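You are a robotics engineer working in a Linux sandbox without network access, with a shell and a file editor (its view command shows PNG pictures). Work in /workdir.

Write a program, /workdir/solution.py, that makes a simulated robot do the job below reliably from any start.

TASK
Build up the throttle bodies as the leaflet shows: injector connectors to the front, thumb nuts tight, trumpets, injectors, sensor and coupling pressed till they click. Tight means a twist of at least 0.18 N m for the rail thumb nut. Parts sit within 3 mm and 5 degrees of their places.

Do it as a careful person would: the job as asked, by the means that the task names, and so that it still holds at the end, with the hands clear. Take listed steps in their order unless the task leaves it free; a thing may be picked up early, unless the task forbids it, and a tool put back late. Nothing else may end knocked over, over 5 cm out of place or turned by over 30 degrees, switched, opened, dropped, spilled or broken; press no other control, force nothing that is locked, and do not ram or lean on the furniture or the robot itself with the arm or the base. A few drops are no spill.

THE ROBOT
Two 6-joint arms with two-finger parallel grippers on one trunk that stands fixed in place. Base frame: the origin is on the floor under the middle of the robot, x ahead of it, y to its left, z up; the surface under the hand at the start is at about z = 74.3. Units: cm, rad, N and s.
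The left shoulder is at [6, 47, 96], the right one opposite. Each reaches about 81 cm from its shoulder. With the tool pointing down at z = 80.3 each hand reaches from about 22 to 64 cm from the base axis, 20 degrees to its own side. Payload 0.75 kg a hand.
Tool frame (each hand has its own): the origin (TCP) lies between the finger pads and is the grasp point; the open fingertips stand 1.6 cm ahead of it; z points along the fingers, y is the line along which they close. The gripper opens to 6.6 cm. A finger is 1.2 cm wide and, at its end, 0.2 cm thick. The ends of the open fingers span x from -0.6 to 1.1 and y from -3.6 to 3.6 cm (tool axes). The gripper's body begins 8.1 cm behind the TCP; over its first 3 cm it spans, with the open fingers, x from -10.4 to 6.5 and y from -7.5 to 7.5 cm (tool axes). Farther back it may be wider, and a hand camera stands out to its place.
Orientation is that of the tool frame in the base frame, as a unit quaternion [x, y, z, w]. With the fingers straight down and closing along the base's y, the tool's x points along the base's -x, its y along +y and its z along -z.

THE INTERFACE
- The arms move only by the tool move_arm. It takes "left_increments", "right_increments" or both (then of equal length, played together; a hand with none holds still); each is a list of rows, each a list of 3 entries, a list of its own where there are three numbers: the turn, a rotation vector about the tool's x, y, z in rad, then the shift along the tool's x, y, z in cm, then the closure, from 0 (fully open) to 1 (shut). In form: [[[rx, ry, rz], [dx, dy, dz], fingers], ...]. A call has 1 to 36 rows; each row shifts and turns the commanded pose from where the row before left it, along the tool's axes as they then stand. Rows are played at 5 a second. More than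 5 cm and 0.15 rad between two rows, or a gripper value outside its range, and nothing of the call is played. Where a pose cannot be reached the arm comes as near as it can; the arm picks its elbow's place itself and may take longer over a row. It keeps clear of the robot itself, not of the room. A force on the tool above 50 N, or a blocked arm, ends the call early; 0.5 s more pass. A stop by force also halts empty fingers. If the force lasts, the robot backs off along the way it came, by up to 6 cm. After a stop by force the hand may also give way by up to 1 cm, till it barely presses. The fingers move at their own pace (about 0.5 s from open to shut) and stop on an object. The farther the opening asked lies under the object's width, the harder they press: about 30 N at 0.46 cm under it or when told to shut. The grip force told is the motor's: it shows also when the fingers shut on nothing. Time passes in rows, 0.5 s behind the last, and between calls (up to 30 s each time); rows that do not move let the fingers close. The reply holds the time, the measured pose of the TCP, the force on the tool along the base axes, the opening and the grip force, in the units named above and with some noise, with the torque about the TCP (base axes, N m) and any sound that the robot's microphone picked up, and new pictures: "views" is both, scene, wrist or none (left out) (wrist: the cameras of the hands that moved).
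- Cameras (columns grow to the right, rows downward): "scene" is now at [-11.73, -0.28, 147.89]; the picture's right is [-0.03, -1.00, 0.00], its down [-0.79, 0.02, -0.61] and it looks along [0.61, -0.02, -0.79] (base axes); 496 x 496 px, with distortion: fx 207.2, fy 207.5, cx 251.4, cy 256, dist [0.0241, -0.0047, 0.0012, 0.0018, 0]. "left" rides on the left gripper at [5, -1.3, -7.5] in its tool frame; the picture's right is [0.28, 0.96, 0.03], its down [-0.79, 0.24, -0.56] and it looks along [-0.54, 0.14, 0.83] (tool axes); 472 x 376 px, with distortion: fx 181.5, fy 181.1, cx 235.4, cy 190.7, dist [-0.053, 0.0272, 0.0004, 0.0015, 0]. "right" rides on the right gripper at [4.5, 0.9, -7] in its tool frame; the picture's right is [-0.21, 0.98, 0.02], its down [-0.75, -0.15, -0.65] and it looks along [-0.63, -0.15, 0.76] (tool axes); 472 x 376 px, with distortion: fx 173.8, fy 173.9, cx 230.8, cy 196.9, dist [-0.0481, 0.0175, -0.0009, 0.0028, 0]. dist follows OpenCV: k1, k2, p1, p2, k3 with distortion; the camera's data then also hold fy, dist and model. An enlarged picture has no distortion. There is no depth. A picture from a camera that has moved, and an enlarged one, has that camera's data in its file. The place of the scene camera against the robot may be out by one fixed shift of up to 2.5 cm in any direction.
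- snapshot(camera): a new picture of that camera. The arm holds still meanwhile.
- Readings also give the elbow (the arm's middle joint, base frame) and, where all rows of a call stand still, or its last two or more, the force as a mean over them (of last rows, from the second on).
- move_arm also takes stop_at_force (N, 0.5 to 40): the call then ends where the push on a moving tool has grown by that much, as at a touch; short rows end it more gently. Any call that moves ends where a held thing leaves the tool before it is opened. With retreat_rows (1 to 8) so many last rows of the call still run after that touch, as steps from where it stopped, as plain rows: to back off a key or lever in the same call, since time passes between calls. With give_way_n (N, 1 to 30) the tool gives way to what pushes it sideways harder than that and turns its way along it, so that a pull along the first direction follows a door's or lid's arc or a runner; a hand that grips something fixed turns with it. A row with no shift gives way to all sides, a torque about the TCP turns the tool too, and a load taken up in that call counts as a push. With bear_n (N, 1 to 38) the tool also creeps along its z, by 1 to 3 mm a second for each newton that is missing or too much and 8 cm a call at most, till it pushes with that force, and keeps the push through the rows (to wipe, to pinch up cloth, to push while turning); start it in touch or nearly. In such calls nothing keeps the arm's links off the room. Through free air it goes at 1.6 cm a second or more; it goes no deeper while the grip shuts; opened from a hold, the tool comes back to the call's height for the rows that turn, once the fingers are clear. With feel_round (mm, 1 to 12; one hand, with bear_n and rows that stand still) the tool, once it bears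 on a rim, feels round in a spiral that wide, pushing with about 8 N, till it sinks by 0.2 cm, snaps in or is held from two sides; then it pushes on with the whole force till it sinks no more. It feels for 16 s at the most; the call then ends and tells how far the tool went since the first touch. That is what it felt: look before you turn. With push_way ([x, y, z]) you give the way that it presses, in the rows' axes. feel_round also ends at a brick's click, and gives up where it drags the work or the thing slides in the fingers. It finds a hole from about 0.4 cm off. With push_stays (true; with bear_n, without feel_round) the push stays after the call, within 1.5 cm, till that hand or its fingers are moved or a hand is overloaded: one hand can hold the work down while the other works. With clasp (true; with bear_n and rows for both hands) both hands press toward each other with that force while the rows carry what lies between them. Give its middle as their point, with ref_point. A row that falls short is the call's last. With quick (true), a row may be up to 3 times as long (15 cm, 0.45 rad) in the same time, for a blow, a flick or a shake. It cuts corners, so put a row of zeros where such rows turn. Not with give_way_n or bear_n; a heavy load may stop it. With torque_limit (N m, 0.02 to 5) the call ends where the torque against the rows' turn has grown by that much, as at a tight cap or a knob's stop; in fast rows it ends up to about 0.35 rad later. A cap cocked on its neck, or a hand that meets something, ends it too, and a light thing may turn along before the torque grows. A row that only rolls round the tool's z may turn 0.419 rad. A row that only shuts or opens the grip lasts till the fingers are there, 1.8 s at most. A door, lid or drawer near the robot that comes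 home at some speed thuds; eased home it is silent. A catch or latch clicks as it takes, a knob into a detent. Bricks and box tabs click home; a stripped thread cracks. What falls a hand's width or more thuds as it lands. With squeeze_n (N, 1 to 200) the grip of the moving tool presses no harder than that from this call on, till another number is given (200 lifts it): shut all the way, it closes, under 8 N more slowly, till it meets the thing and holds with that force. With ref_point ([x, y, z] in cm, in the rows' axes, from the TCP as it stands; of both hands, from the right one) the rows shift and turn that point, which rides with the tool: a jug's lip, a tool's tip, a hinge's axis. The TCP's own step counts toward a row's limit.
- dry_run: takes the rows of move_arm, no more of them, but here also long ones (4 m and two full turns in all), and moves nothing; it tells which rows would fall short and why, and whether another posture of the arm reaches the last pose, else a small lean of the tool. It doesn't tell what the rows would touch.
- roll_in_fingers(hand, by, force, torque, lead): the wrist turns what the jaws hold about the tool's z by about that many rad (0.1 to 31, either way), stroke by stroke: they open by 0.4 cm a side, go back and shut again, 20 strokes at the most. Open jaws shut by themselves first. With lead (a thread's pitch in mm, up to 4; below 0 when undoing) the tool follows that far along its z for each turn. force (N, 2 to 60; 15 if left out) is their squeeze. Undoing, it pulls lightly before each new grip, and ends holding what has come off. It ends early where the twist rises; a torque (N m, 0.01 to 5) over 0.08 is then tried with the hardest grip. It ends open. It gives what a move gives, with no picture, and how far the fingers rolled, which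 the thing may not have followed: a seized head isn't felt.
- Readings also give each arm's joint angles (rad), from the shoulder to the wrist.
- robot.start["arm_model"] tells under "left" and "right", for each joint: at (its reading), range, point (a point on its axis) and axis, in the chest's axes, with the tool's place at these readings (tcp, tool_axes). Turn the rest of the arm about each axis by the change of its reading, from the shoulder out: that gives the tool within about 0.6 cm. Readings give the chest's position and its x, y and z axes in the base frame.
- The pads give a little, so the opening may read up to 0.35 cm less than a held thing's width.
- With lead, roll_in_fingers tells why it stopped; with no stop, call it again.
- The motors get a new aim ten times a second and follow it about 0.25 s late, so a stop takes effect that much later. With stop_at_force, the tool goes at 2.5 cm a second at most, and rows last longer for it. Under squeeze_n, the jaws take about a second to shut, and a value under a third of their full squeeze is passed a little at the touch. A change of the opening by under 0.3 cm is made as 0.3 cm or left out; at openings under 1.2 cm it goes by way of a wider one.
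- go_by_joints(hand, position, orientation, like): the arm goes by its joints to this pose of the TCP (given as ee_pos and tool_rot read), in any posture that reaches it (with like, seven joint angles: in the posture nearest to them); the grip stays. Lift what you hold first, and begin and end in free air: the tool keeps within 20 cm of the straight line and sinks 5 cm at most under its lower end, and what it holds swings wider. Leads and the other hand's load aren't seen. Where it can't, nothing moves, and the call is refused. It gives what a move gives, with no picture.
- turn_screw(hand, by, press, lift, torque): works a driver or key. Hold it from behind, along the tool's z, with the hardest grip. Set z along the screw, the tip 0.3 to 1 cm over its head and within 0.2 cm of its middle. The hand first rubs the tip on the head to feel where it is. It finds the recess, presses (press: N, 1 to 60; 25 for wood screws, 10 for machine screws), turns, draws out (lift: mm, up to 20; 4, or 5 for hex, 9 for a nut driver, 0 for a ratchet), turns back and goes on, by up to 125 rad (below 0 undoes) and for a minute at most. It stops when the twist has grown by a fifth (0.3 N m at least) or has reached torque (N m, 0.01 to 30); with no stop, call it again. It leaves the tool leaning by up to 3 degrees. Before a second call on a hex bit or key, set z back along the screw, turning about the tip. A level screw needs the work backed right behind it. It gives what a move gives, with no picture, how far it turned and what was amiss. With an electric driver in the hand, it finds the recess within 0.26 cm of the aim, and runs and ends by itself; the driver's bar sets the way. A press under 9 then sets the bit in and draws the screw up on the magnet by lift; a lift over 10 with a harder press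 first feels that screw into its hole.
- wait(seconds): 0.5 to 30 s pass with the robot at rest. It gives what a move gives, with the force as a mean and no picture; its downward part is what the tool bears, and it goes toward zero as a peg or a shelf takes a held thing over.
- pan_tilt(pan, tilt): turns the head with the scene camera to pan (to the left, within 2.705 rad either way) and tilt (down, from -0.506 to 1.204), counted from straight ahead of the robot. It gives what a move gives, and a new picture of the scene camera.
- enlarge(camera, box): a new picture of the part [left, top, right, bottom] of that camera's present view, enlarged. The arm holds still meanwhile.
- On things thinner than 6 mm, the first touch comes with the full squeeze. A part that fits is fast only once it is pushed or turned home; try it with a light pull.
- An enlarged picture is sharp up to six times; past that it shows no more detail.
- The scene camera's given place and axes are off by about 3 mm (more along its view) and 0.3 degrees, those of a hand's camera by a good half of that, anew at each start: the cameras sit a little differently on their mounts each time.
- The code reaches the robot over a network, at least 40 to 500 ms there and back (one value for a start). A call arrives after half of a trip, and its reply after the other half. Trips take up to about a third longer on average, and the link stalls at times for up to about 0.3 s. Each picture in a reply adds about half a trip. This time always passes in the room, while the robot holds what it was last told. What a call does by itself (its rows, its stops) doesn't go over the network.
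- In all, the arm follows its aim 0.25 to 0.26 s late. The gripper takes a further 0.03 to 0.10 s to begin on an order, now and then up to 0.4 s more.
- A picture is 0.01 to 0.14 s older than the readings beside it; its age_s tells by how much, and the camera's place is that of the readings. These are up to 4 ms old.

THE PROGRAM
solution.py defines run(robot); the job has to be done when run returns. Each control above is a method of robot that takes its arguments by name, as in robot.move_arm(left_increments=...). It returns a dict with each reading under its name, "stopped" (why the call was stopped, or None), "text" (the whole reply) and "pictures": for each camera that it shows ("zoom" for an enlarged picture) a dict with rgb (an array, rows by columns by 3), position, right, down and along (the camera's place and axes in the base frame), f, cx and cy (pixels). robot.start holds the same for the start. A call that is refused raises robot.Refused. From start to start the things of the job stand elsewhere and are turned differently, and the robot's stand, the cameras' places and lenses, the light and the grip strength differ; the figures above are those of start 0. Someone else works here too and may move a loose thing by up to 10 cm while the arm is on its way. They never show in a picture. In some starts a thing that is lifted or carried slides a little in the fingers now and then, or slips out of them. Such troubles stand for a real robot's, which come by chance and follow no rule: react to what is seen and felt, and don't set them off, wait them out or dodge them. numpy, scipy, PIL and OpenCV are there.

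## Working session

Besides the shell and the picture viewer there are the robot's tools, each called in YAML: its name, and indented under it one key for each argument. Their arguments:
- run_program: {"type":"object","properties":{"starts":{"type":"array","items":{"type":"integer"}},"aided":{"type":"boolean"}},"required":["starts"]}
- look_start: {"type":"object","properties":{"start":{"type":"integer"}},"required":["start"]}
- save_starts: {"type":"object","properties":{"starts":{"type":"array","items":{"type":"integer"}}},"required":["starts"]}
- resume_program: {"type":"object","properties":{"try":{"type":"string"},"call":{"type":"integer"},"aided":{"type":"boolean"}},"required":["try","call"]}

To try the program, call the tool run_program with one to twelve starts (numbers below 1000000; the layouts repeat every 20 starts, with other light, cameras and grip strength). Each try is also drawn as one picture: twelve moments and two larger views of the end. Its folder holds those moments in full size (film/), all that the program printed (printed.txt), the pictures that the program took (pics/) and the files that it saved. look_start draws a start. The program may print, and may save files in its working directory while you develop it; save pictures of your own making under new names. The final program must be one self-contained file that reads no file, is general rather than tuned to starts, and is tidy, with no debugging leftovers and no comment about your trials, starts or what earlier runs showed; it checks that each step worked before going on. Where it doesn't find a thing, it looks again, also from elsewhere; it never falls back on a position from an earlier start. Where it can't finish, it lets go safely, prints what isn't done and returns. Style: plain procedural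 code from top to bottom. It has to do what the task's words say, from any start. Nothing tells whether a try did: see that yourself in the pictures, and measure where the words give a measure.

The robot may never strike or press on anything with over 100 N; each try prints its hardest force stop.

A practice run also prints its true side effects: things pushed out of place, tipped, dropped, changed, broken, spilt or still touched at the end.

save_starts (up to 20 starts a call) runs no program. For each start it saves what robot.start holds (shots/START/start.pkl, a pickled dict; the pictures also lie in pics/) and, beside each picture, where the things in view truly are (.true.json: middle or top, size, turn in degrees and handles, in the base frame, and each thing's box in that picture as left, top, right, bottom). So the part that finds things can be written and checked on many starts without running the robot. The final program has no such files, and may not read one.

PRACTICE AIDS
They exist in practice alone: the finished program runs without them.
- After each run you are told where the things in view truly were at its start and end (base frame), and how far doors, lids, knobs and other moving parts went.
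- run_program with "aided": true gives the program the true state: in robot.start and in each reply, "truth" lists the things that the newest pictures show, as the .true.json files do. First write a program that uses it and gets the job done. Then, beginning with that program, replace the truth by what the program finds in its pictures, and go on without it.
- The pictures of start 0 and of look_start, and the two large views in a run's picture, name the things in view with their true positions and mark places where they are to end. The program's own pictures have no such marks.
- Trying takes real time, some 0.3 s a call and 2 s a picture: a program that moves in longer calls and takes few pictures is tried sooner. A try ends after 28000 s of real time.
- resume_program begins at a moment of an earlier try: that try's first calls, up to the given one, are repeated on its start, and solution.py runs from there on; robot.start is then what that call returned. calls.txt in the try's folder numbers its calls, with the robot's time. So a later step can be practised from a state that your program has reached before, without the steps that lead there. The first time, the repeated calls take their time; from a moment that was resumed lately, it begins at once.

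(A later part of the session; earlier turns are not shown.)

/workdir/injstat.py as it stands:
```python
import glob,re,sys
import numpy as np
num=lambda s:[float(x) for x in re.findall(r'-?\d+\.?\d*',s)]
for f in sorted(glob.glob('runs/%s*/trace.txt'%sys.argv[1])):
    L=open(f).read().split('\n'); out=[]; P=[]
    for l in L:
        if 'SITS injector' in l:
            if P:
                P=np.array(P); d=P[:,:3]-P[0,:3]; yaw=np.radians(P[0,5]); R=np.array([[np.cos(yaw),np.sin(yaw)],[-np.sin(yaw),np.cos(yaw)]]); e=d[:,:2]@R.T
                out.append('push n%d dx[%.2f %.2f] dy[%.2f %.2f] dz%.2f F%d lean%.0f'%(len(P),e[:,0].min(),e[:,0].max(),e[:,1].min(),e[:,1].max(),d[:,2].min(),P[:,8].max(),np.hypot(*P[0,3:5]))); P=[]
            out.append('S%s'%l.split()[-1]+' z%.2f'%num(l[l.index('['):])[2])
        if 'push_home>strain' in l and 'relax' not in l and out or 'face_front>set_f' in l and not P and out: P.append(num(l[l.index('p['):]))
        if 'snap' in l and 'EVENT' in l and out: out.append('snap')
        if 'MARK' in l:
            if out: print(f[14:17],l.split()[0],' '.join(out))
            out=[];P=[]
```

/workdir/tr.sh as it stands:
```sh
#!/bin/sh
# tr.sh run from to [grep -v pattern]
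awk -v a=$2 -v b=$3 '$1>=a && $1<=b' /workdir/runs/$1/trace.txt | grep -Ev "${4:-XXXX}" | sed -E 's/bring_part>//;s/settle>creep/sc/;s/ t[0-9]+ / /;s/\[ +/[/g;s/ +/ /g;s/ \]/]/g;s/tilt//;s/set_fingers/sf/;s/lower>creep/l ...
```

run_program:
  starts: [380,375,374,373,400,401,402,403,404,405,406,407]

```text
start 380: the program ran to its end; ended at 2066 s after 1210 calls; force stops 0; side effects: none; picture: runs/079_start380/film.png
truly, at the start (base frame, cm): trumpet seal ring middle [40.7, 5.3, 74.6]; trumpet seal ring middle [24.9, -37.9, 74.6]; trumpet seal ring middle [32.3, -4.1, 74.6]; fuel rail middle [56.9, 43.4, 75.9], turned 64.0 degrees; short intake trumpet middle [62.2, -26.8, 76.3], turned -129.0 degrees; green injector middle [63.2, 29.1, 77.5], turned -96.0 degrees; long intake trumpet middle [63.3, -36.7, 77.3], turned 50.0 degrees; green injector middle [62.7, 24.4, 77.5], turned -96.0 degrees; short intake trumpet middle [51.6, -32.9, 76.3], turned 64.0 degrees; green injector middle [62.2, 19.7, 77.5], turned -96.0 degrees; air pressure sensor middle [64.2, 33.8, 76.9], turned -96.0 degrees; fuel coupling middle [42.2, 16.5, 76.0], turned 89.0 degrees; rail thumb nut middle [54.9, 24.4, 75.0], turned 119.0 degrees; rail thumb nut middle [45.1, 25.2, 75.0], turned 102.0 degrees; throttle body bank middle [53.4, -1.1, 79.4], turned -125.0 degrees
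truly, at the end (base frame, cm): trumpet seal ring middle [33.8, -5.8, 80.8]; trumpet seal ring middle [33.7, -13.1, 80.8]; trumpet seal ring middle [33.9, 2.0, 80.8]; fuel rail middle [28.2, -5.6, 82.6], turned -91.0 degrees; short intake trumpet middle [33.7, -13.1, 83.2], turned -116.0 degrees; green injector middle [27.6, -13.1, 79.3], turned -89.0 degrees; long intake trumpet middle [33.8, -5.6, 84.3], turned 87.0 degrees; green injector middle [27.7, -5.6, 79.3], turned -89.0 degrees; short intake trumpet middle [33.8, 1.9, 83.2], turned 100.0 degrees; green injector middle [27.7, 2.0, 79.3], turned -91.0 degrees; air pressure sensor middle [34.7, 7.5, 78.7], turned -156.0 degrees; fuel coupling middle [28.2, -5.6, 84.7], turned 31.0 degrees; rail thumb nut middle [28.1, -17.1, 83.7], turned -83.0 degrees; rail thumb nut middle [28.3, 6.0, 83.7], turned 107.0 degrees
done 1210 real 2336 cpu 116

start 375: the program ran to its end; ended at 1659 s after 940 calls; force stops 0; side effects: none; picture: runs/079_start375/film.png
truly, at the start (base frame, cm): trumpet seal ring middle [30.8, -3.3, 74.6]; trumpet seal ring middle [54.2, -26.4, 74.6]; trumpet seal ring middle [52.7, -47.2, 74.6]; fuel rail middle [59.9, 11.9, 75.8], turned -80.0 degrees; short intake trumpet middle [65.6, -38.4, 76.1], turned 103.0 degrees; green injector middle [52.8, 37.8, 77.4], turned -84.0 degrees; long intake trumpet middle [64.6, -26.0, 77.2], turned 95.0 degrees; green injector middle [53.3, 33.4, 77.4], turned -84.0 degrees; short intake trumpet middle [50.7, -18.2, 76.1], turned 111.0 degrees; green injector middle [53.8, 28.9, 77.4], turned -84.0 degrees; air pressure sensor middle [52.9, 42.3, 76.8], turned -84.0 degrees; fuel coupling middle [33.0, 26.6,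 75.9], turned 76.0 degrees; rail thumb nut middle [44.5, 28.3, 75.0], turned -133.0 degrees; rail thumb nut middle [33.0, 40.4, 75.0], turned 114.0 degrees; throttle body bank middle [49.3, 5.2, 79.1], turned -64.0 degrees
truly, at the end (base frame, cm): trumpet seal ring middle [32.5, 2.8, 80.4]; trumpet seal ring middle [33.4, -11.4, 80.4]; trumpet seal ring middle [33.0, -4.2, 80.4]; fuel rail middle [27.8, -4.6, 82.1], turned -88.0 degrees; short intake trumpet middle [33.2, -11.4, 82.7], turned 164.0 degrees; long intake trumpet middle [33.0, -4.3, 83.7], turned 125.0 degrees; green injector middle [27.2, -4.5, 79.0], turned -88.0 degrees; short intake trumpet middle [32.7, 2.8, 82.7], turned 142.0 degrees; green injector middle [27.5, -11.6, 79.0], turned -88.0 degrees; air pressure sensor middle [33.3, 8.0, 78.5], turned -80.0 degrees; fuel coupling middle [27.8, -4.6, 84.1], turned 18.0 degrees; rail thumb nut middle [27.4, 6.3, 83.2], turned -178.0 degrees; rail thumb nut middle [28.1, -15.3, 83.2], turned 130.0 degrees
done 940 real 1872 cpu 118

start 374: the program ran to its end; ended at 1018 s after 542 calls; force stops 0; side effects: none; picture: runs/079_start374/film.png
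truly, at the start (base frame, cm): trumpet seal ring middle [34.0, -19.8, 74.0]; trumpet seal ring middle [62.2, -51.9, 74.0]; trumpet seal ring middle [73.7, -43.1, 74.0]; fuel rail middle [54.3, 26.8, 75.2], turned -90.0 degrees; short intake trumpet middle [52.5, -53.2, 75.6], turned 90.0 degrees; green injector middle [62.9, 22.9, 76.8], turned -89.0 degrees; long intake trumpet middle [62.2, -43.7, 76.7], turned -17.0 degrees; green injector middle [62.9, 18.2, 76.8], turned -89.0 degrees; short intake trumpet middle [56.3, -34.1, 75.6], turned 106.0 degrees; green injector middle [63.0, 13.5, 76.8], turned -89.0 degrees; air pressure sensor middle [63.4, 27.6, 76.3], turned -89.0 degrees; fuel coupling middle [42.0, 4.2, 75.3], turned 91.0 degrees; rail thumb nut middle [38.0, 15.9, 74.3], turned 53.0 degrees; rail thumb nut middle [38.5, 22.7, 74.3], turned 81.0 degrees; throttle body bank middle [57.3, -10.5, 78.7], turned -100.0 degrees
truly, at the end (base frame, cm): trumpet seal ring middle [40.6, -31.0, 74.0]; trumpet seal ring middle [62.2, -51.9, 74.0]; trumpet seal ring middle [73.7, -43.1, 74.0]; fuel rail middle [54.3, 26.8, 75.2], turned -90.0 degrees; short intake trumpet middle [52.5, -53.2, 75.6], turned 90.0 degrees; green injector middle [27.6, -11.8, 78.6], turned -91.0 degrees; long intake trumpet middle [62.2, -43.7, 76.7], turned -17.0 degrees; green injector middle [27.8, -4.3, 78.6], turned -92.0 degrees; short intake trumpet middle [56.3, -34.1, 75.6], turned 106.0 degrees; air pressure sensor middle [35.1, 8.4, 78.0], turned -150.0 degrees; fuel coupling middle [49.0, 21.4, 75.3], turned 121.0 degrees; rail thumb nut middle [38.0, 15.9, 74.3], turned 53.0 degrees; rail thumb nut middle [38.5, 22.7, 74.3], turned 81.0 degrees
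FAILED 3 injector
done 542 real 985 cpu 104

start 373: the program ran to its end; ended at 2167 s after 1077 calls; force stops 0; side effects: none; picture: runs/079_start373/film.png
truly, at the start (base frame, cm): trumpet seal ring middle [28.7, -21.1, 73.8]; trumpet seal ring middle [34.3, -13.5, 73.8]; trumpet seal ring middle [40.2, -62.4, 73.8]; fuel rail middle [65.2, -9.4, 74.9], turned 45.0 degrees; short intake trumpet middle [61.0, -55.6, 75.3], turned 97.0 degrees; green injector middle [59.1, 17.8, 76.5], turned -97.0 degrees; long intake trumpet middle [53.9, -38.8, 76.3], turned 78.0 degrees; green injector middle [58.5, 13.4, 76.5], turned -97.0 degrees; short intake trumpet middle [55.2, -50.0, 75.3], turned 87.0 degrees; green injector middle [58.0, 9.0, 76.5], turned -97.0 degrees; air pressure sensor middle [60.1, 22.1, 76.0], turned -97.0 degrees; fuel coupling middle [32.5, 1.2, 75.0], turned 72.0 degrees; rail thumb nut middle [41.7, 14.3, 74.2], turned 160.0 degrees; rail thumb nut middle [50.8, 26.4, 74.2], turned 88.0 degrees; throttle body bank middle [48.8, -12.4, 78.3], turned -100.0 degrees
truly, at the end (base frame, cm): trumpet seal ring middle [32.9, 2.1, 79.5]; trumpet seal ring middle [32.5, -4.9, 79.5]; trumpet seal ring middle [32.5, -12.0, 79.5]; fuel rail middle [27.5, -4.6, 81.2], turned 89.0 degrees; short intake trumpet middle [32.8, 2.3, 81.8], turned 156.0 degrees; green injector middle [26.8, -11.7, 78.2], turned -91.0 degrees; long intake trumpet middle [32.7, -4.7, 82.8], turned 108.0 degrees; green injector middle [27.0, -4.6, 78.2], turned -92.0 degrees; short intake trumpet middle [32.5, -11.8, 81.8], turned 177.0 degrees; green injector middle [27.1, 2.4, 78.2], turned -91.0 degrees; air pressure sensor middle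 [33.7, 7.5, 77.6], turned -130.0 degrees; fuel coupling middle [27.5, -4.5, 83.2], turned 72.0 degrees; rail thumb nut middle [27.2, -15.4, 82.3], turned 40.0 degrees; rail thumb nut middle [27.7, 6.1, 82.3], turned -138.0 degrees
done 1077 real 2270 cpu 107

start 400: the program ran to its end; ended at 2104 s after 1069 calls; force stops 0; side effects: none; picture: runs/079_start400/film.png
truly, at the start (base frame, cm): trumpet seal ring middle [40.7, 5.3, 74.6]; trumpet seal ring middle [24.9, -37.9, 74.6]; trumpet seal ring middle [32.3, -4.1, 74.6]; fuel rail middle [56.9, 43.4, 75.9], turned 64.0 degrees; short intake trumpet middle [62.2, -26.8, 76.3], turned -129.0 degrees; green injector middle [63.2, 29.1, 77.5], turned -96.0 degrees; long intake trumpet middle [63.3, -36.7, 77.3], turned 50.0 degrees; green injector middle [62.7, 24.4, 77.5], turned -96.0 degrees; short intake trumpet middle [51.6, -32.9, 76.3], turned 64.0 degrees; green injector middle [62.2, 19.7, 77.5], turned -96.0 degrees; air pressure sensor middle [64.2, 33.8, 76.9], turned -96.0 degrees; fuel coupling middle [42.2, 16.5, 76.0], turned 89.0 degrees; rail thumb nut middle [54.9, 24.4, 75.0], turned 119.0 degrees; rail thumb nut middle [45.1, 25.2, 75.0], turned 102.0 degrees; throttle body bank middle [53.4, -1.1, 79.4], turned -125.0 degrees
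truly, at the end (base frame, cm): trumpet seal ring middle [34.1, 2.1, 80.8]; trumpet seal ring middle [33.7, -12.7, 80.8]; fuel rail middle [28.2, -5.2, 82.6], turned -91.0 degrees; short intake trumpet middle [33.6, -12.9, 83.2], turned -100.0 degrees; green injector middle [27.5, -12.7, 79.3], turned -90.0 degrees; long intake trumpet middle [33.8, -5.3, 84.3], turned 109.0 degrees; green injector middle [27.7, -5.2, 79.3], turned -91.0 degrees; short intake trumpet middle [33.9, 2.2, 83.2], turned 96.0 degrees; air pressure sensor middle [34.9, 7.7, 78.7], turned -126.0 degrees; fuel coupling middle [28.2, -5.2, 84.7], turned 59.0 degrees; rail thumb nut middle [27.9, -16.7, 83.7], turned -70.0 degrees; rail thumb nut middle [28.5, 6.3, 83.7], turned -59.0 degrees
done 1069 real 2183 cpu 100

start 401: the program ran to its end; ended at 1769 s after 1022 calls; force stops 0; side effects: none; picture: runs/079_start401/film.png
truly, at the start (base frame, cm): trumpet seal ring middle [72.9, -27.1, 73.7]; trumpet seal ring middle [30.0, 1.5, 73.7]; trumpet seal ring middle [37.7, -31.8, 73.7]; fuel rail middle [56.4, 37.5, 74.9], turned -105.0 degrees; short intake trumpet middle [54.0, -12.8, 75.3], turned 34.0 degrees; green injector middle [63.8, 38.9, 76.5], turned -95.0 degrees; long intake trumpet middle [51.2, -42.9, 76.3], turned 177.0 degrees; green injector middle [63.3, 34.3, 76.5], turned -95.0 degrees; short intake trumpet middle [54.4, -24.6, 75.3], turned 98.0 degrees; green injector middle [62.9, 29.7, 76.5], turned -95.0 degrees; air pressure sensor middle [64.7, 43.5, 75.9], turned -95.0 degrees; fuel coupling middle [40.5, 19.6, 75.0], turned 81.0 degrees; rail thumb nut middle [46.9, 26.4, 74.1], turned 93.0 degrees; rail thumb nut middle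 [49.1, 39.8, 74.1], turned 84.0 degrees; throttle body bank middle [54.5, 8.1, 78.3], turned -90.0 degrees
truly, at the end (base frame, cm): trumpet seal ring middle [32.5, -12.3, 79.6]; trumpet seal ring middle [32.4, 2.5, 79.6]; trumpet seal ring middle [32.3, -4.9, 79.6]; fuel rail middle [27.1, -4.8, 81.4], turned 89.0 degrees; short intake trumpet middle [32.4, -12.2, 82.0], turned 62.0 degrees; green injector middle [26.5, -4.8, 78.3], turned -90.0 degrees; long intake trumpet middle [32.5, -4.9, 83.1], turned -152.0 degrees; green injector middle [26.6, 2.5, 78.3], turned -91.0 degrees; short intake trumpet middle [32.5, 2.4, 82.0], turned 130.0 degrees; green injector middle [26.4, -12.1, 78.3], turned -90.0 degrees; air pressure sensor middle [33.4, 7.8, 77.7], turned 145.0 degrees; fuel coupling middle [27.1, -4.8, 83.5], turned 49.0 degrees; rail thumb nut middle [26.9, -16.0, 82.5], turned 33.0 degrees; rail thumb nut middle [27.2, 6.4, 82.5], turned -68.0 degrees
done 1022 real 1955 cpu 128

start 402: the program ran to its end; ended at 1755 s after 1002 calls; force stops 0; side effects: none; picture: runs/079_start402/film.png
truly, at the start (base frame, cm): trumpet seal ring middle [50.6, -39.7, 75.2]; trumpet seal ring middle [37.6, -14.5, 75.2]; trumpet seal ring middle [31.5, -35.1, 75.2]; fuel rail middle [54.5, 43.5, 76.4], turned -10.0 degrees; short intake trumpet middle [60.5, -14.4, 76.8], turned -10.0 degrees; green injector middle [58.9, 30.5, 78.1], turned -95.0 degrees; long intake trumpet middle [44.5, -47.0, 77.9], turned 97.0 degrees; green injector middle [58.4, 25.8, 78.1], turned -95.0 degrees; short intake trumpet middle [49.5, -25.2, 76.8], turned 92.0 degrees; green injector middle [58.0, 21.2, 78.1], turned -95.0 degrees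; air pressure sensor middle [59.8, 35.1, 77.5], turned -95.0 degrees; fuel coupling middle [32.7, 16.3, 75.8], turned -39.0 degrees; rail thumb nut middle [32.6, 20.9, 75.6], turned 93.0 degrees; rail thumb nut middle [35.2, 38.0, 75.6], turned -89.0 degrees; throttle body bank middle [48.7, -0.3, 79.9], turned -89.0 degrees
truly, at the end (base frame, cm): trumpet seal ring middle [32.8, -4.4, 81.2]; trumpet seal ring middle [32.8, 3.0, 81.2]; trumpet seal ring middle [32.8, -12.0, 81.2]; fuel rail middle [27.3, -4.6, 83.0], turned -90.0 degrees; short intake trumpet middle [32.7, -11.9, 83.6], turned 19.0 degrees; green injector middle [26.8, 2.9, 79.8], turned -89.0 degrees; long intake trumpet middle [32.7, -4.5, 84.7], turned 158.0 degrees; green injector middle [26.7, -4.5, 79.8], turned -89.0 degrees; short intake trumpet middle [32.7, 2.9, 83.6], turned 123.0 degrees; green injector middle [26.7, -11.9, 79.8], turned -89.0 degrees; air pressure sensor middle [33.5, 8.3, 79.3], turned 113.0 degrees; fuel coupling middle [27.3, -4.6, 85.1], turned 43.0 degrees; rail thumb nut middle [27.2, -15.8, 84.2], turned 33.0 degrees; rail thumb nut middle [27.3, 6.8, 84.2], turned 103.0 degrees
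done 1002 real 1993 cpu 106

start 403: the program ran to its end; ended at 2161 s after 1187 calls; force stops 0; side effects: none; picture: runs/079_start403/film.png
truly, at the start (base frame, cm): trumpet seal ring middle [31.4, 5.0, 73.8]; trumpet seal ring middle [29.3, -7.5, 73.8]; trumpet seal ring middle [66.0, -35.2, 73.8]; fuel rail middle [54.7, 35.8, 75.0], turned -111.0 degrees; short intake trumpet middle [52.4, -21.5, 75.4], turned -158.0 degrees; green injector middle [61.6, 36.0, 76.6], turned -96.0 degrees; long intake trumpet middle [48.9, -46.2, 76.4], turned 171.0 degrees; green injector middle [61.1, 31.4, 76.6], turned -96.0 degrees; short intake trumpet middle [49.9, -29.5, 75.4], turned 118.0 degrees; green injector middle [60.6, 26.9, 76.6], turned -96.0 degrees; air pressure sensor middle [62.7, 40.5, 76.0], turned -96.0 degrees; fuel coupling middle [31.2, 19.0, 75.1], turned 30.0 degrees; rail thumb nut middle [45.0, 31.5, 74.2], turned 94.0 degrees; rail thumb nut middle [38.5, 34.0, 74.2], turned 69.0 degrees; throttle body bank middle [50.8, 3.6, 78.4], turned -85.0 degrees
truly, at the end (base frame, cm): trumpet seal ring middle [32.8, -5.3, 79.7]; trumpet seal ring middle [33.0, 2.1, 79.7]; trumpet seal ring middle [32.3, -12.4, 79.7]; fuel rail middle [27.3, -5.1, 81.5], turned 87.0 degrees; short intake trumpet middle [32.4, -12.5, 82.1], turned -123.0 degrees; green injector middle [27.1, 2.2, 78.3], turned -93.0 degrees; long intake trumpet middle [32.7, -5.3, 83.1], turned -124.0 degrees; green injector middle [26.8, -5.0, 78.3], turned -92.0 degrees; short intake trumpet middle [33.0, 2.0, 82.1], turned 142.0 degrees; green injector middle [26.5, -12.3, 78.3], turned -90.0 degrees; air pressure sensor middle [34.0, 7.3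, 77.8], turned -126.0 degrees; fuel coupling middle [27.3, -5.1, 83.5], turned -13.0 degrees; rail thumb nut middle [27.8, 6.0, 82.6], turned 16.0 degrees; rail thumb nut middle [26.8, -16.1, 82.6], turned -43.0 degrees
done 1187 real 2315 cpu 117

start 404: the program ran to its end; ended at 1953 s after 1120 calls; force stops 0; side effects: none; picture: runs/079_start404/film.png
truly, at the start (base frame, cm): trumpet seal ring middle [34.6, -5.9, 74.5]; trumpet seal ring middle [63.0, -24.9, 74.5]; trumpet seal ring middle [52.6, -43.3, 74.5]; fuel rail middle [68.9, 21.7, 75.7], turned 76.0 degrees; short intake trumpet middle [52.1, -28.6, 76.1], turned 15.0 degrees; green injector middle [57.0, 27.7, 77.3], turned -89.0 degrees; long intake trumpet middle [67.1, -32.7, 77.1], turned 94.0 degrees; green injector middle [57.1, 23.1, 77.3], turned -89.0 degrees; short intake trumpet middle [54.3, -35.1, 76.1], turned 75.0 degrees; green injector middle [57.2, 18.5, 77.3], turned -89.0 degrees; air pressure sensor middle [57.4, 32.3, 76.8], turned -89.0 degrees; fuel coupling middle [35.7, 6.0, 75.8], turned 136.0 degrees; rail thumb nut middle [35.0, 22.7, 74.9], turned 83.0 degrees; rail thumb nut middle [35.3, 28.3, 74.9], turned 99.0 degrees; throttle body bank middle [51.2, -6.0, 79.1], turned -44.0 degrees
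truly, at the end (base frame, cm): trumpet seal ring middle [33.8, 2.6, 80.4]; trumpet seal ring middle [33.9, -11.7, 80.4]; trumpet seal ring middle [33.7, -4.4, 80.4]; fuel rail middle [28.3, -4.6, 82.2], turned 90.0 degrees; short intake trumpet middle [33.8, -11.8, 82.8], turned 74.0 degrees; green injector middle [27.8, 2.6, 79.1], turned -89.0 degrees; long intake trumpet middle [33.7, -4.6, 83.8], turned 126.0 degrees; green injector middle [27.8, -4.7, 79.1], turned -88.0 degrees; short intake trumpet middle [33.7, 2.7, 82.8], turned 164.0 degrees; green injector middle [27.9, -11.9, 79.1], turned -88.0 degrees; air pressure sensor middle [34.4, 8.0, 78.5], turned -148.0 degrees; fuel coupling middle [28.3, -4.6, 84.2], turned 75.0 degrees; rail thumb nut middle [28.5, -15.7, 83.3], turned -35.0 degrees; rail thumb nut middle [28.3, 6.4, 83.3], turned 34.0 degrees
done 1120 real 2094 cpu 148

start 405: the program ran to its end; ended at 820 s after 506 calls; force stops 0; side effects: none; picture: runs/079_start405/film.png
truly, at the start (base frame, cm): trumpet seal ring middle [61.6, -19.0, 75.1]; trumpet seal ring middle [64.2, -34.8, 75.1]; trumpet seal ring middle [26.6, -36.1, 75.1]; fuel rail middle [29.7, 32.7, 76.3], turned -99.0 degrees; short intake trumpet middle [51.1, -48.5, 76.6], turned 68.0 degrees; green injector middle [56.0, 28.0, 77.9], turned -90.0 degrees; long intake trumpet middle [53.7, -29.4, 77.7], turned 101.0 degrees; green injector middle [56.0, 23.4, 77.9], turned -90.0 degrees; short intake trumpet middle [56.7, -38.5, 76.6], turned 77.0 degrees; green injector middle [56.0, 18.9, 77.9], turned -90.0 degrees; air pressure sensor middle [56.5, 32.6, 77.3], turned -90.0 degrees; fuel coupling middle [34.1, 12.2, 76.4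], turned 98.0 degrees; rail thumb nut middle [48.7, 27.9, 75.4], turned 77.0 degrees; rail thumb nut middle [38.3, 24.7, 75.4], turned 91.0 degrees; throttle body bank middle [48.7, -5.1, 79.7], turned -126.0 degrees
truly, at the end (base frame, cm): trumpet seal ring middle [61.6, -19.0, 75.1]; trumpet seal ring middle [64.2, -34.8, 75.1]; trumpet seal ring middle [26.6, -36.1, 75.1]; fuel rail middle [29.7, 32.7, 76.3], turned -99.0 degrees; short intake trumpet middle [51.1, -48.5, 76.6], turned 68.0 degrees; green injector middle [21.5, -2.2, 75.4], turned 156.0 degrees; long intake trumpet middle [53.7, -29.4, 77.7], turned 101.0 degrees; green injector middle [27.3, -4.6, 79.6], turned -91.0 degrees; short intake trumpet middle [56.7, -38.5, 76.6], turned 77.0 degrees; green injector middle [27.2, -11.8, 79.6], turned -91.0 degrees; air pressure sensor middle [34.2, 7.9, 79.0], turned -118.0 degrees; fuel coupling middle [37.5, 18.9, 76.4], turned 99.0 degrees; rail thumb nut middle [48.7, 27.9, 75.4], turned 77.0 degrees; rail thumb nut middle [38.3, 24.7, 75.4], turned 91.0 degrees
FAILED 3 injector
done 506 real 844 cpu 114

start 406: the program ran to its end; ended at 2326 s after 1147 calls; force stops 0; side effects: none; picture: runs/079_start406/film.png
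truly, at the start (base frame, cm): trumpet seal ring middle [31.0, -11.4, 75.3]; trumpet seal ring middle [54.8, -44.9, 75.3]; trumpet seal ring middle [57.2, -34.7, 75.3]; fuel rail middle [52.5, 9.9, 76.5], turned -83.0 degrees; short intake trumpet middle [52.7, -65.6, 76.8], turned 135.0 degrees; green injector middle [58.9, 10.6, 78.0], turned -96.0 degrees; long intake trumpet middle [45.2, -44.8, 77.8], turned 78.0 degrees; green injector middle [58.4, 6.2, 78.0], turned -96.0 degrees; short intake trumpet middle [52.7, -56.3, 76.8], turned 89.0 degrees; green injector middle [57.9, 1.8, 78.0], turned -96.0 degrees; air pressure sensor middle [59.9, 15.0, 77.5], turned -96.0 degrees; fuel coupling middle [32.2, -4.7, 75.8], turned -91.0 degrees; rail thumb nut middle [47.1, 9.4, 75.7], turned 78.0 degrees; rail thumb nut middle [43.7, 18.8, 75.7], turned 79.0 degrees; throttle body bank middle [48.2, -20.5, 79.8], turned -96.0 degrees
truly, at the end (base frame, cm): trumpet seal ring middle [33.4, 2.4, 81.0]; trumpet seal ring middle [33.1, -11.6, 81.0]; trumpet seal ring middle [33.4, -4.7, 81.0]; fuel rail middle [28.1, -4.7, 82.7], turned -91.0 degrees; short intake trumpet middle [33.4, 2.3, 83.3], turned -138.0 degrees; green injector middle [27.4, -11.6, 79.7], turned -91.0 degrees; long intake trumpet middle [33.3, -4.7, 84.3], turned 135.0 degrees; short intake trumpet middle [33.1, -11.8, 83.3], turned 179.0 degrees; air pressure sensor middle [34.3, 7.5, 79.2], turned 172.0 degrees; fuel coupling middle [28.1, -4.7, 84.7], turned -15.0 degrees; rail thumb nut middle [27.8, -15.3, 83.8], turned 67.0 degrees; rail thumb nut middle [28.3, 6.1, 83.8], turned 5.0 degrees
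done 1147 real 2444 cpu 129

start 407: the program ran to its end; ended at 1883 s after 1129 calls; force stops 0; side effects: none; picture: runs/079_start407/film.png
truly, at the start (base frame, cm): trumpet seal ring middle [35.6, -10.6, 74.4]; trumpet seal ring middle [63.6, -43.7, 74.4]; trumpet seal ring middle [27.8, -26.7, 74.4]; fuel rail middle [33.6, 14.2, 75.6], turned 86.0 degrees; short intake trumpet middle [41.0, -62.5, 76.0], turned -38.0 degrees; green injector middle [57.3, 18.4, 77.2], turned -91.0 degrees; long intake trumpet middle [50.8, -45.6, 77.0], turned 66.0 degrees; green injector middle [57.3, 13.8, 77.2], turned -91.0 degrees; short intake trumpet middle [58.9, -33.7, 76.0], turned 135.0 degrees; green injector middle [57.2, 9.2, 77.2], turned -91.0 degrees; air pressure sensor middle [57.9, 22.9, 76.7], turned -91.0 degrees; fuel coupling middle [50.9, 8.4, 75.7], turned 117.0 degrees; rail thumb nut middle [41.5, 11.6, 74.8], turned -161.0 degrees; rail thumb nut middle [47.5, 18.5, 74.8], turned 113.0 degrees; throttle body bank middle [50.0, -12.7, 79.0], turned -139.0 degrees
truly, at the end (base frame, cm): trumpet seal ring middle [33.6, 1.3, 80.3]; trumpet seal ring middle [33.3, -5.6, 80.3]; trumpet seal ring middle [32.7, -12.8, 80.3]; fuel rail middle [27.8, -5.4, 82.1], turned 86.0 degrees; short intake trumpet middle [33.7, 1.4, 82.6], turned 50.0 degrees; green injector middle [27.4, -5.3, 78.9], turned -93.0 degrees; long intake trumpet middle [33.2, -5.7, 83.7], turned 123.0 degrees; green injector middle [26.9, -12.5, 78.9], turned -93.0 degrees; short intake trumpet middle [32.7, -12.9, 82.6], turned -164.0 degrees; air pressure sensor middle [34.9, 6.7, 78.4], turned -139.0 degrees; fuel coupling middle [27.8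, -5.4, 84.1], turned 114.0 degrees; rail thumb nut middle [27.1, -16.3, 83.1], turned -12.0 degrees; rail thumb nut middle [28.7, 5.6, 83.1], turned -162.0 degrees
done 1129 real 1976 cpu 119
```

```bash
cd /workdir; for s in 380 375 374 373 400 401 402 403 404 405 406 407; do echo == $s; grep -E 'PRINT' runs/079_start$s/trace.txt | cut -c1-130 | uniq -f1 -c | head -8; done; python3 injstat.py 079 | grep -E '^(380|374|373)' | cut -c1-200;  python3 injstat.py 079 | awk '{print $(NF-1)}' | tr '\n' ' '
```

```text
== 380
== 375
== 374
      1 386 PRINT Trying again: a move was stopped: stopped in row 3 (right hand): the arm was blocked; the commanded pose is now the meas
      1 438 PRINT Trying again: the injector is not on its seat
     16 465 PRINT Trying again: no hand gets hold of the injector
== 373
== 400
== 401
== 402
== 403
      1 349 PRINT Trying again: the injector does not come off its seat
      1 363 PRINT The injector has clicked home 11 degrees askew and cannot be pulled off.
      1 467 PRINT Trying again: the injector does not come off its seat
== 404
== 405
      1 328 PRINT Trying again: the injector is not on its seat
     18 419 PRINT Trying again: no hand gets hold of the injector
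== 406
      1 410 PRINT Trying again: the injector is not in the fingers as it should be
      1 411 PRINT While recovering: a move was stopped: stopped in row 1 (left hand): the held thing left the tool; the commanded pose is 
      1 422 PRINT Trying again: the injector is not in the fingers as it should be
      1 545 PRINT Trying again: the rail does not lie as it did
      2 903 PRINT Trying again: the ring is not in the fingers as it should be
== 407
      1 488 PRINT Trying again: the rail has swung in the fingers
373 323 S-16.4 z2.19 snap push n15 dx[-0.07 0.05] dy[-0.16 0.00] dz-0.70 F26 lean2 S-0.0 z2.12
373 418 S-4.1 z2.28 snap push n19 dx[-0.17 0.06] dy[-0.05 0.05] dz-0.62 F27 lean2 S-0.6 z2.14
373 537 S80.7 z2.36 S1.0 z2.36 snap push n16 dx[-0.03 0.22] dy[0.00 0.12] dz-0.58 F29 lean2 S-0.3 z2.30
374 290 S-1.9 z2.37 snap push n13 dx[-0.04 0.09] dy[-0.16 0.00] dz-0.45 F23 lean3 S0.1 z2.27
374 400 S-11.9 z2.40 snap push n13 dx[-0.10 0.16] dy[-0.10 0.01] dz-0.72 F21 lean3 S-14.1 z2.32 S-0.5 z2.35
374 542 S63.5 z1.57
380 315 S-7.0 z2.63 snap push n16 dx[0.00 0.19] dy[-0.00 0.11] dz-0.77 F19 lean1 S1.1 z2.39
380 435 S0.3 z2.52 snap push n15 dx[-0.00 0.22] dy[-0.09 0.01] dz-0.80 F19 lean1 S1.8 z2.35
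380 569 S-5.4 z3.11 S5.3 z2.76 snap push n18 dx[-0.14 0.05] dy[-0.04 0.16] dz-0.68 F17 lean2 S-0.8 z2.47
S-0.0 S-0.6 S-0.3 S0.1 S-0.5 S63.5 S-0.6 S-0.9 S1.5 S1.1 S1.8 S-0.8 S1.0 S-0.8 S-0.4 S-0.4 S0.7 S0.1 S-0.3 S1.0 S1.5 S-11.1 S-1.4 S0.1 S0.8 S1.3 S0.4 S0.4 S-1.3 S0.2 S-0.9 S-0.9 S1.3 S0.3 S0.8 
```

```bash
cd /workdir; ./tr.sh 079_start374 300 445 'see_bank|grip>sc|park' | cut -c1-125 | head -130
```

```text
300 grip>sc l - p[-23.57 29.56 5.72] [14.7 13.9] yaw-133.4 F[-6 3 1] gap2.44 g0.1 T0.03 
301 grip>sc l - p[-23.32 29.69 6.02] [15.2 14.1] yaw-133.3 F[0 0 -4] gap2.44 g0.0 T0.03 
302 grip>sc l - p[-23.47 29.8 6.05] [14.6 14.5] yaw-133.8 F[11 -5 -3] gap2.44 g0.0 T0.01 
303 grip>sc l - p[-23.47 30.14 5.48] [15.1 15.2] yaw-133.7 F[2 -1 2] gap2.44 g0.0 T-0.02 
304 grip>sc l - p[-23.6 29.8 4.54] [14.6 14.4] yaw-133.5 F[-8 4 1] gap2.44 g0.0 T0.05 
305 grip>sc l - p[-23.45 30.06 4.99] [15.4 15.1] yaw-133.5 F[15 -7 -3] gap2.44 g0.1 T-0.1 
306 grip>sc l - p[-23.42 29.94 4.98] [15.4 14.8] yaw-133.3 F[-6 3 1] gap2.44 g0.0 T-0.01 
307 pick>grip>sf l - p[-23.44 29.88 4.96] [15.4 14.6] yaw-133.4 F[-9 4 1] gap0.76 g33.0 T0.04 
308 pick>creep l injector p[-23.69 29.73 2.75] [0.7 0.5] yaw1.8 F[0 0 -4] gap0.76 g33.3 T0.05 
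309 SEE see_load l injector [-0.09 -0.01 0.04 -0.02 0.94 0.25] q 0.78
310 insert>line_up>travel l injector p[0.29 -3.45 5.77] [-1.2 -0.3] yaw0.2 F[1 -1 2] gap0.76 g32.7 T0.07 
312 SEE see_load l injector [0.01 -0.04 0.03 -0.54 -0.09 4.36] q 0.79
313 dab>sc l injector p[-0.3 -3.17 3.9] [-1.1 -0.7] yaw0.3 F[-1 4 2] gap0.76 g32.9 T0.04 
314 dab>sc l injector p[-0.15 -3.43 3.78] [-1.2 -0.4] yaw-0.5 F[-4 8 1] gap0.76 g33.1 T-0.05 
315 dab>sc l injector p[0.06 -3.37 3.86] [-1.7 -0.9] yaw-0.3 F[2 -6 -4] gap0.76 g33.0 T0.03 
316 dab>lo l injector p[0.08 -3.55 3.58] [-1.7 -0.3] yaw-0.2 F[-2 4 1] gap0.76 g32.7 T-0.02 
317 dab>lo l injector p[-0.02 -3.29 3.35] [-1.3 -0.9] yaw-0.2 F[-2 4 4] gap0.74 g33.0 T0.05 
318 dab>lo l injector p[0.13 -3.19 3.17] [-1.7 -0.9] yaw-0.1 F[0 1 3] gap0.74 g32.6 T0.01 
319 dab>lo l injector p[-0.06 -3.39 2.67] [-1.3 -0.1] yaw-0.2 F[-1 4 2] gap0.76 g33.1 T-0.03 
320 insert>dab>relax l injector p[-0.12 -3.4 2.67] [-1.1 -0.] yaw-0.2 F[0 2 -1] gap0.76 g32.2 T0.02 
321 SEE see_load l injector [0.08 -0.12 0. -3.32 -2.17 1.13] q 0.79
322 insert>draw_off>relax l injector p[0.14 -3.22 2.71] [-4.4 -2.2] yaw0.8 F[0 4 -1] gap0.76 g33.9 T-0.01 
323 insert>draw_off>sf l - p[-0.04 -3.28 7.05] [18.4 14.1] yaw-139.4 F[-2 4 -1] gap2.37 g0.0 T-0.03 
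324 insert>draw_off>creep l - p[-0.55 -3.64 10.42] [17.6 13.9] yaw-139.5 F[1 -4 -4] gap2.37 g0.1 T-0.06 
328 inspect>hover>travel r - p[-0.15 -3.53 11.45] [-0.8 1.6] yaw-25.1 F[2 1 3] gap5.5 g0.1 T0.0 
330 SEE inspect r injector [0.19 -0.01 -1.51 4.91 2.07 -12.82] q 0.85
330 SITS injector [-0.1 -3.27 2.4] [0.4 0.5] -11.9
331 push_home>sc r - p[0.31 -3.47 8.33] [-1.5 1.2] yaw-24.7 F[-2 -4 3] gap2.39 g0.0 T0.06 
332 push_home>sc r - p[-0.12 -3.28 8.31] [-2.7 1.6] yaw-25.3 F[-2 -2 2] gap2.39 g0.1 T0.06 
333 push_home>sc r - p[-0.05 -3.29 6.98] [-2.1 1.3] yaw-25.2 F[-3 -6 2] gap2.39 g0.1 T0.04 
334 push_home>face_front>sf r - p[-0.1 -3.21 6.99] [-2.4 1.] yaw-25.1 F[-2 -2 1] gap0.78 g23.9 T0.03 
335 SEE face_front r injector [0.06 0.09 -0.09 0.09 -0.04 0.18] q 0.81
336 push_home>face_front>roll_wrist r - p[-0.11 -3.2 6.99] [-2.5 0.9] yaw-13.2 F[-1 0 2] gap0.78 g24.5 T-0.03 
337 SEE face_front r injector [0.01 -0.04 0.04 -0.43 -0.05 0.11] q 0.8
338 push_home>face_front>sf r - p[-0.11 -3.2 6.99] [-2.5 0.9] yaw-13.2 F[0 0 2] gap0.78 g24.0 T0.0 
339 SEE face_front r injector [-0. -0. 0.01 -0.06 0.05 -0.15] q 0.8
340 push_home>strain r - p[-0.13 -3.18 6.98] [-2.5 0.9] yaw-13.2 F[-2 -3 6] gap0.78 g23.4 T0.0 
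341 push_home>strain r - p[-0.19 -3.17 6.94] [-2.7 1.] yaw-13.2 F[0 2 14] gap0.78 g24.0 T0.0 
342 push_home>strain r - p[-0.17 -3.17 6.93] [-2.6 1.5] yaw-13.2 F[-1 -1 16] gap0.78 g24.2 T-0.05 
343 push_home>strain r - p[-0.17 -3.18 6.92] [-2.6 1.5] yaw-13.2 F[1 2 19] gap0.78 g23.5 T0.02 
344 push_home>strain r - p[0.02 -3.31 6.48] [-1.9 1.1] yaw-13.1 F[0 1 20] gap0.78 g24.3 T-0.03 
345 push_home>strain>relax r - p[0.02 -3.31 6.48] [-1.9 1.1] yaw-13.1 F[-2 -5 0] gap0.78 g24.3 T-0.02 
346 push_home>face_front>sf r - p[0.01 -3.32 6.48] [-1.9 1.1] yaw-13.1 F[-2 -4 -1] gap0.78 g23.5 T-0.01 
347 SEE face_front r injector [-0.09 -0.04 0.04 1.82 -1.2 -1.53] q 0.79
348 push_home>face_front>roll_wrist r - p[0. -3.33 6.48] [-1.9 1.1] yaw-12.0 F[-1 -4 -1] gap0.78 g24.3 T-0.04 
349 SEE face_front r injector [-0.01 0.01 0.01 -0.05 -0.11 -0.68] q 0.78
350 push_home>face_front>sf r - p[-0.01 -3.34 6.48] [-1.9 1.] yaw-12.0 F[-1 -4 -1] gap0.78 g24.5 T-0.04 
351 SEE face_front r injector [-0.01 0.01 -0.01 -0.11 0.2 0.16] q 0.76
352 push_home>strain r - p[-0.02 -3.34 6.48] [-2. 1.] yaw-11.8 F[0 0 1] gap0.78 g23.9 T0.0 
353 push_home>strain r - p[-0.03 -3.35 6.47] [-2. 1.] yaw-11.3 F[1 1 5] gap0.78 g23.9 T-0.03 
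354 push_home>strain r - p[-0.07 -3.29 6.46] [-2.2 1.2] yaw-11.3 F[1 2 12] gap0.78 g23.8 T-0.06 
355 push_home>strain r - p[-0.07 -3.29 6.46] [-2.2 1.2] yaw-11.3 F[1 2 14] gap0.78 g23.4 T0.0 
356 push_home>strain r - p[-0.06 -3.31 6.44] [-2.2 1.1] yaw-11.3 F[2 5 18] gap0.78 g23.9 T0.03 
357 push_home>strain r - p[0.01 -3.36 6.35] [-1.8 1.2] yaw-11.3 F[0 1 20] gap0.78 g24.0 T0.0 
358 EVENT move_arm {'heard': 'snap'} 
358 push_home>strain r - p[-0.05 -3.27 6.27] [-2. 1.4] yaw-11.3 F[4 6 21] gap0.78 g24.5 T-0.02 snap
359 push_home>strain>relax r - p[-0.04 -3.26 6.28] [-1.9 1.4] yaw-11.3 F[0 -1 -3] gap0.78 g24.7 T-0.02 
360 push_home>draw_off>relax r - p[-0.04 -3.25 6.28] [-1.9 1.4] yaw-11.3 F[0 -3 -3] gap0.78 g23.9 T0.02 
361 push_home>draw_off>sf r - p[-0.03 -3.18 6.3] [-1.9 1.6] yaw-11.3 F[-1 -2 -1] gap2.37 g0.1 T-0.05 
362 push_home>draw_off>creep r - p[0.2 -3.4 9.64] [-2.5 1.5] yaw-11.2 F[0 0 -5] gap2.37 g0.0 T0.04 
363 inspect>hover>travel r - p[0.1 -3.73 11.51] [-1.9 1.] yaw-24.5 F[1 1 3] gap5.47 g0.1 T0.03 
365 SEE inspect r injector [0.04 0.11 -1.64 -0.04 0.01 -2.23] q 0.75
365 SITS injector [-0.1 -3.29 2.32] [0.4 0.5] -14.1
366 pick>grip>travel r - p[0.14 -3.45 11.86] [-1.9 0.1] yaw-74.2 F[0 2 2] gap4.49 g0.0 T0.02 
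368 grip>sc r - p[0.15 -3.44 9.74] [-1.1 -0.3] yaw-74.5 F[-2 -4 1] gap2.37 g0.0 T0.0 
369 grip>sc r - p[0.11 -3.33 7.92] [-0.6 -0.4] yaw-74.2 F[-4 -7 2] gap2.37 g0.1 T-0.07 
370 grip>sc r - p[-0.08 -3.22 6.93] [-0.6 -0.2] yaw-74.2 F[-3 -6 2] gap2.37 g0.1 T-0.04 
371 pick>grip>sf r - p[-0.05 -3.08 6.87] [-0.5 0.1] yaw-74.2 F[-3 -5 2] gap0.83 g6.8 T0.04 
372 pick>grip>sf r - p[-0.05 -3.08 6.87] [-0.5 0.1] yaw-74.2 F[-3 -6 2] gap0.78 g23.6 T0.03 
373 pick>sf r injector p[-0.1 -3.29 2.32] [0.4 0.5] yaw-14.1 F[-3 -6 2] gap0.78 g23.8 T0.01 
374 pick>strain r injector p[-0.11 -3.28 2.32] [0.4 0.4] yaw-14.1 F[-3 -5 1] gap0.78 g23.8 T-0.03 
375 pick>strain r injector p[-0.1 -3.29 2.34] [0.3 0.5] yaw-14.1 F[-4 -9 -9] gap0.78 g23.7 T-0.02 
376 pick>strain r injector p[-0.11 -3.29 2.34] [0.3 0.5] yaw-14.1 F[-2 -5 -9] gap0.78 g23.8 T0.0 
377 pick>strain r injector p[-0.11 -3.24 2.38] [0.3 0.4] yaw-14.1 F[-5 -10 -11] gap0.78 g23.7 T-0.01 
378 pick>strain r injector p[-0.11 -3.19 2.43] [0.2 0.3] yaw-14.1 F[-3 -8 -12] gap0.78 g24.3 T0.02 
379 pick>strain r injector p[-0.09 -3.23 2.49] [0.3 0.8] yaw-14.1 F[-1 -5 -12] gap0.78 g23.8 T0.0 
380 pick>strain r injector p[-0.11 -3.19 2.52] [0.5 0.8] yaw-14.1 F[-3 -9 -14] gap0.78 g24.3 T0.04 
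381 pick>strain r injector p[-0.15 -3.13 2.54] [0.5 0.7] yaw-14.1 F[-2 -7 -14] gap0.78 g23.6 T0.02 
382 pick>strain r injector p[-0.18 -3.13 2.55] [0.6 0.7] yaw-14.2 F[0 -2 -14] gap0.78 g23.2 T0.05 
383 pick>strain r injector p[-0.33 -3.08 2.65] [0.8 0.6] yaw-14.2 F[0 -3 -17] gap0.78 g23.2 T0.08 
384 pick>strain r injector p[-0.44 -2.98 2.75] [1.1 0.4] yaw-14.2 F[2 2 -18] gap0.78 g23.9 T0.04 
385 pick>strain r injector p[-0.48 -2.89 2.8] [0.8 -0.3] yaw-14.2 F[2 1 -19] gap0.78 g23.7 T0.01 
386 EVENT move_arm {'stops so far': 1, 'stopped in row 3 (right hand)': 'the arm was blocked; the commanded pose is now the m
386 pick>strain r injector p[-0.62 -3.02 2.75] [0.9 0.1] yaw-14.0 F[4 4 -20] gap0.76 g22.4 T0.01 
386 PRINT Trying again: a move was stopped: stopped in row 3 (right hand): the arm was blocked; the commanded pose is now the
387 EVENT go_by_joints {'stops so far': 1} 
388 EVENT move_arm {'stops so far': 1} 
388 recover>relax r injector p[-0.63 -3.04 2.7] [0.8 -0.1] yaw-14.0 F[2 9 -9] gap0.76 g22.8 T-0.04 
389 EVENT move_arm {'stops so far': 1} 
389 recover>sf r - p[-0.63 -2.73 7.63] [-1.4 1.] yaw-73.8 F[3 6 -4] gap2.25 g0.1 T0.0 
390 EVENT move_arm {'stops so far': 1} 
390 recover>glide r - p[-0.74 -2.48 17.06] [-3.1 1.5] yaw-74.3 F[1 1 -4] gap2.25 g0.2 T-0.04 
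391 EVENT go_by_joints {'stops so far': 1} 
392 EVENT move_arm {'stops so far': 1} 
393 EVENT move_arm {'stops so far': 1} 
396 SEE bank_in s bank [1.11 0.35 0.01 0.01 0.02 -1.12] q 0.65
397 EVENT move_arm {'stops so far': 1} 
398 EVENT move_arm {'stops so far': 1} 
398 inspect>hover>travel r - p[0.14 -3.44 11.41] [-1.3 0.9] yaw-23.9 F[0 2 3] gap5.54 g0.0 T-0.02 
400 SEE inspect r injector [-0. -0.05 -1.6 0.21 0.07 13.61] q 0.8
400 SITS injector [-0.09 -3.31 2.35] [0.3 0.6] -0.5
400 MARK 2
401 EVENT move_arm {'stops so far': 1} 
402 EVENT move_arm {'stops so far': 1} 
405 SEE bank_in s bank [1.2 -0. 0.02 0.01 0.02 -0.18] q 0.65
406 EVENT move_arm {'stops so far': 1} 
406 pick>grip>travel l - p[-19.57 29.75 10.4] [11.8 25.] yaw-115.7 F[3 -2 3] gap4.46 g0.1 T0.01 
407 SEE see_loose l injector [-1.07 0.13 -0.05 0.26 0.26 -1.97] q 0.78
408 EVENT move_arm {'stops so far': 1} 
408 grip>sc l - p[-19.32 29.21 7.62] [11.9 23.4] yaw-117.9 F[0 -1 3] gap2.37 g0.1 T0.05 
409 EVENT move_arm {'stops so far': 1} 
409 grip>sc l - p[-19.03 29.45 5.96] [12.2 24.] yaw-118.5 F[-4 2 2] gap2.37 g0.1 T-0.02 
410 EVENT move_arm {'stops so far': 1} 
410 grip>sc l - p[-18.84 29.55 5.88] [12.8 24.5] yaw-118.0 F[-3 1 2] gap2.37 g0.1 T-0.03 
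411 EVENT move_arm {'stops so far': 1} 
411 grip>sc l - p[-18.92 29.56 5.81] [13.1 24.1] yaw-118.1 F[-7 4 2] gap2.37 g0.1 T0.02 
412 EVENT move_arm {'stops so far': 1} 
412 grip>sc l - p[-18.86 29.97 5.03] [13.2 25.1] yaw-118.6 F[-3 2 2] gap2.37 g0.0 T0.01 
413 EVENT move_arm {'stops so far': 1} 
413 grip>sc l - p[-18.91 30.07 5.03] [12.8 25.6] yaw-118.2 F[3 -2 2] gap2.37 g0.2 T0.04 
414 EVENT move_arm {'stops so far': 1} 
414 pick>grip>sf l - p[-18.94 30.09 5.03] [12.6 25.6] yaw-117.5 F[-3 2 2] gap0.76 g32.8 T-0.01 
415 EVENT move_arm {'stops so far': 1} 
415 pick>creep l injector p[-18.91 29.78 2.93] [-0.1 -0.2] yaw1.8 F[6 -4 -4] gap0.76 g32.4 T-0.02 
416 SEE see_load l injector [0.1 0.07 0. -0.25 0.15 1.12] q 0.77
417 EVENT move_arm {'stops so far': 1} 
417 insert>line_up>travel l injector p[-7.17 -3.42 5.57] [-1.2 0.2] yaw89.8 F[0 2 1] gap0.76 g32.4 T-0.02 
419 SEE see_load l injector [-0.06 0.19 -0.3 -0. 0.21 0.07] q 0.72
420 EVENT move_arm {'stops so far': 1} 
420 dab>sc l injector p[-7.58 -3.39 4.02] [-1.7 -1.] yaw89.4 F[0 4 1] gap0.76 g32.8 T0.04 
```

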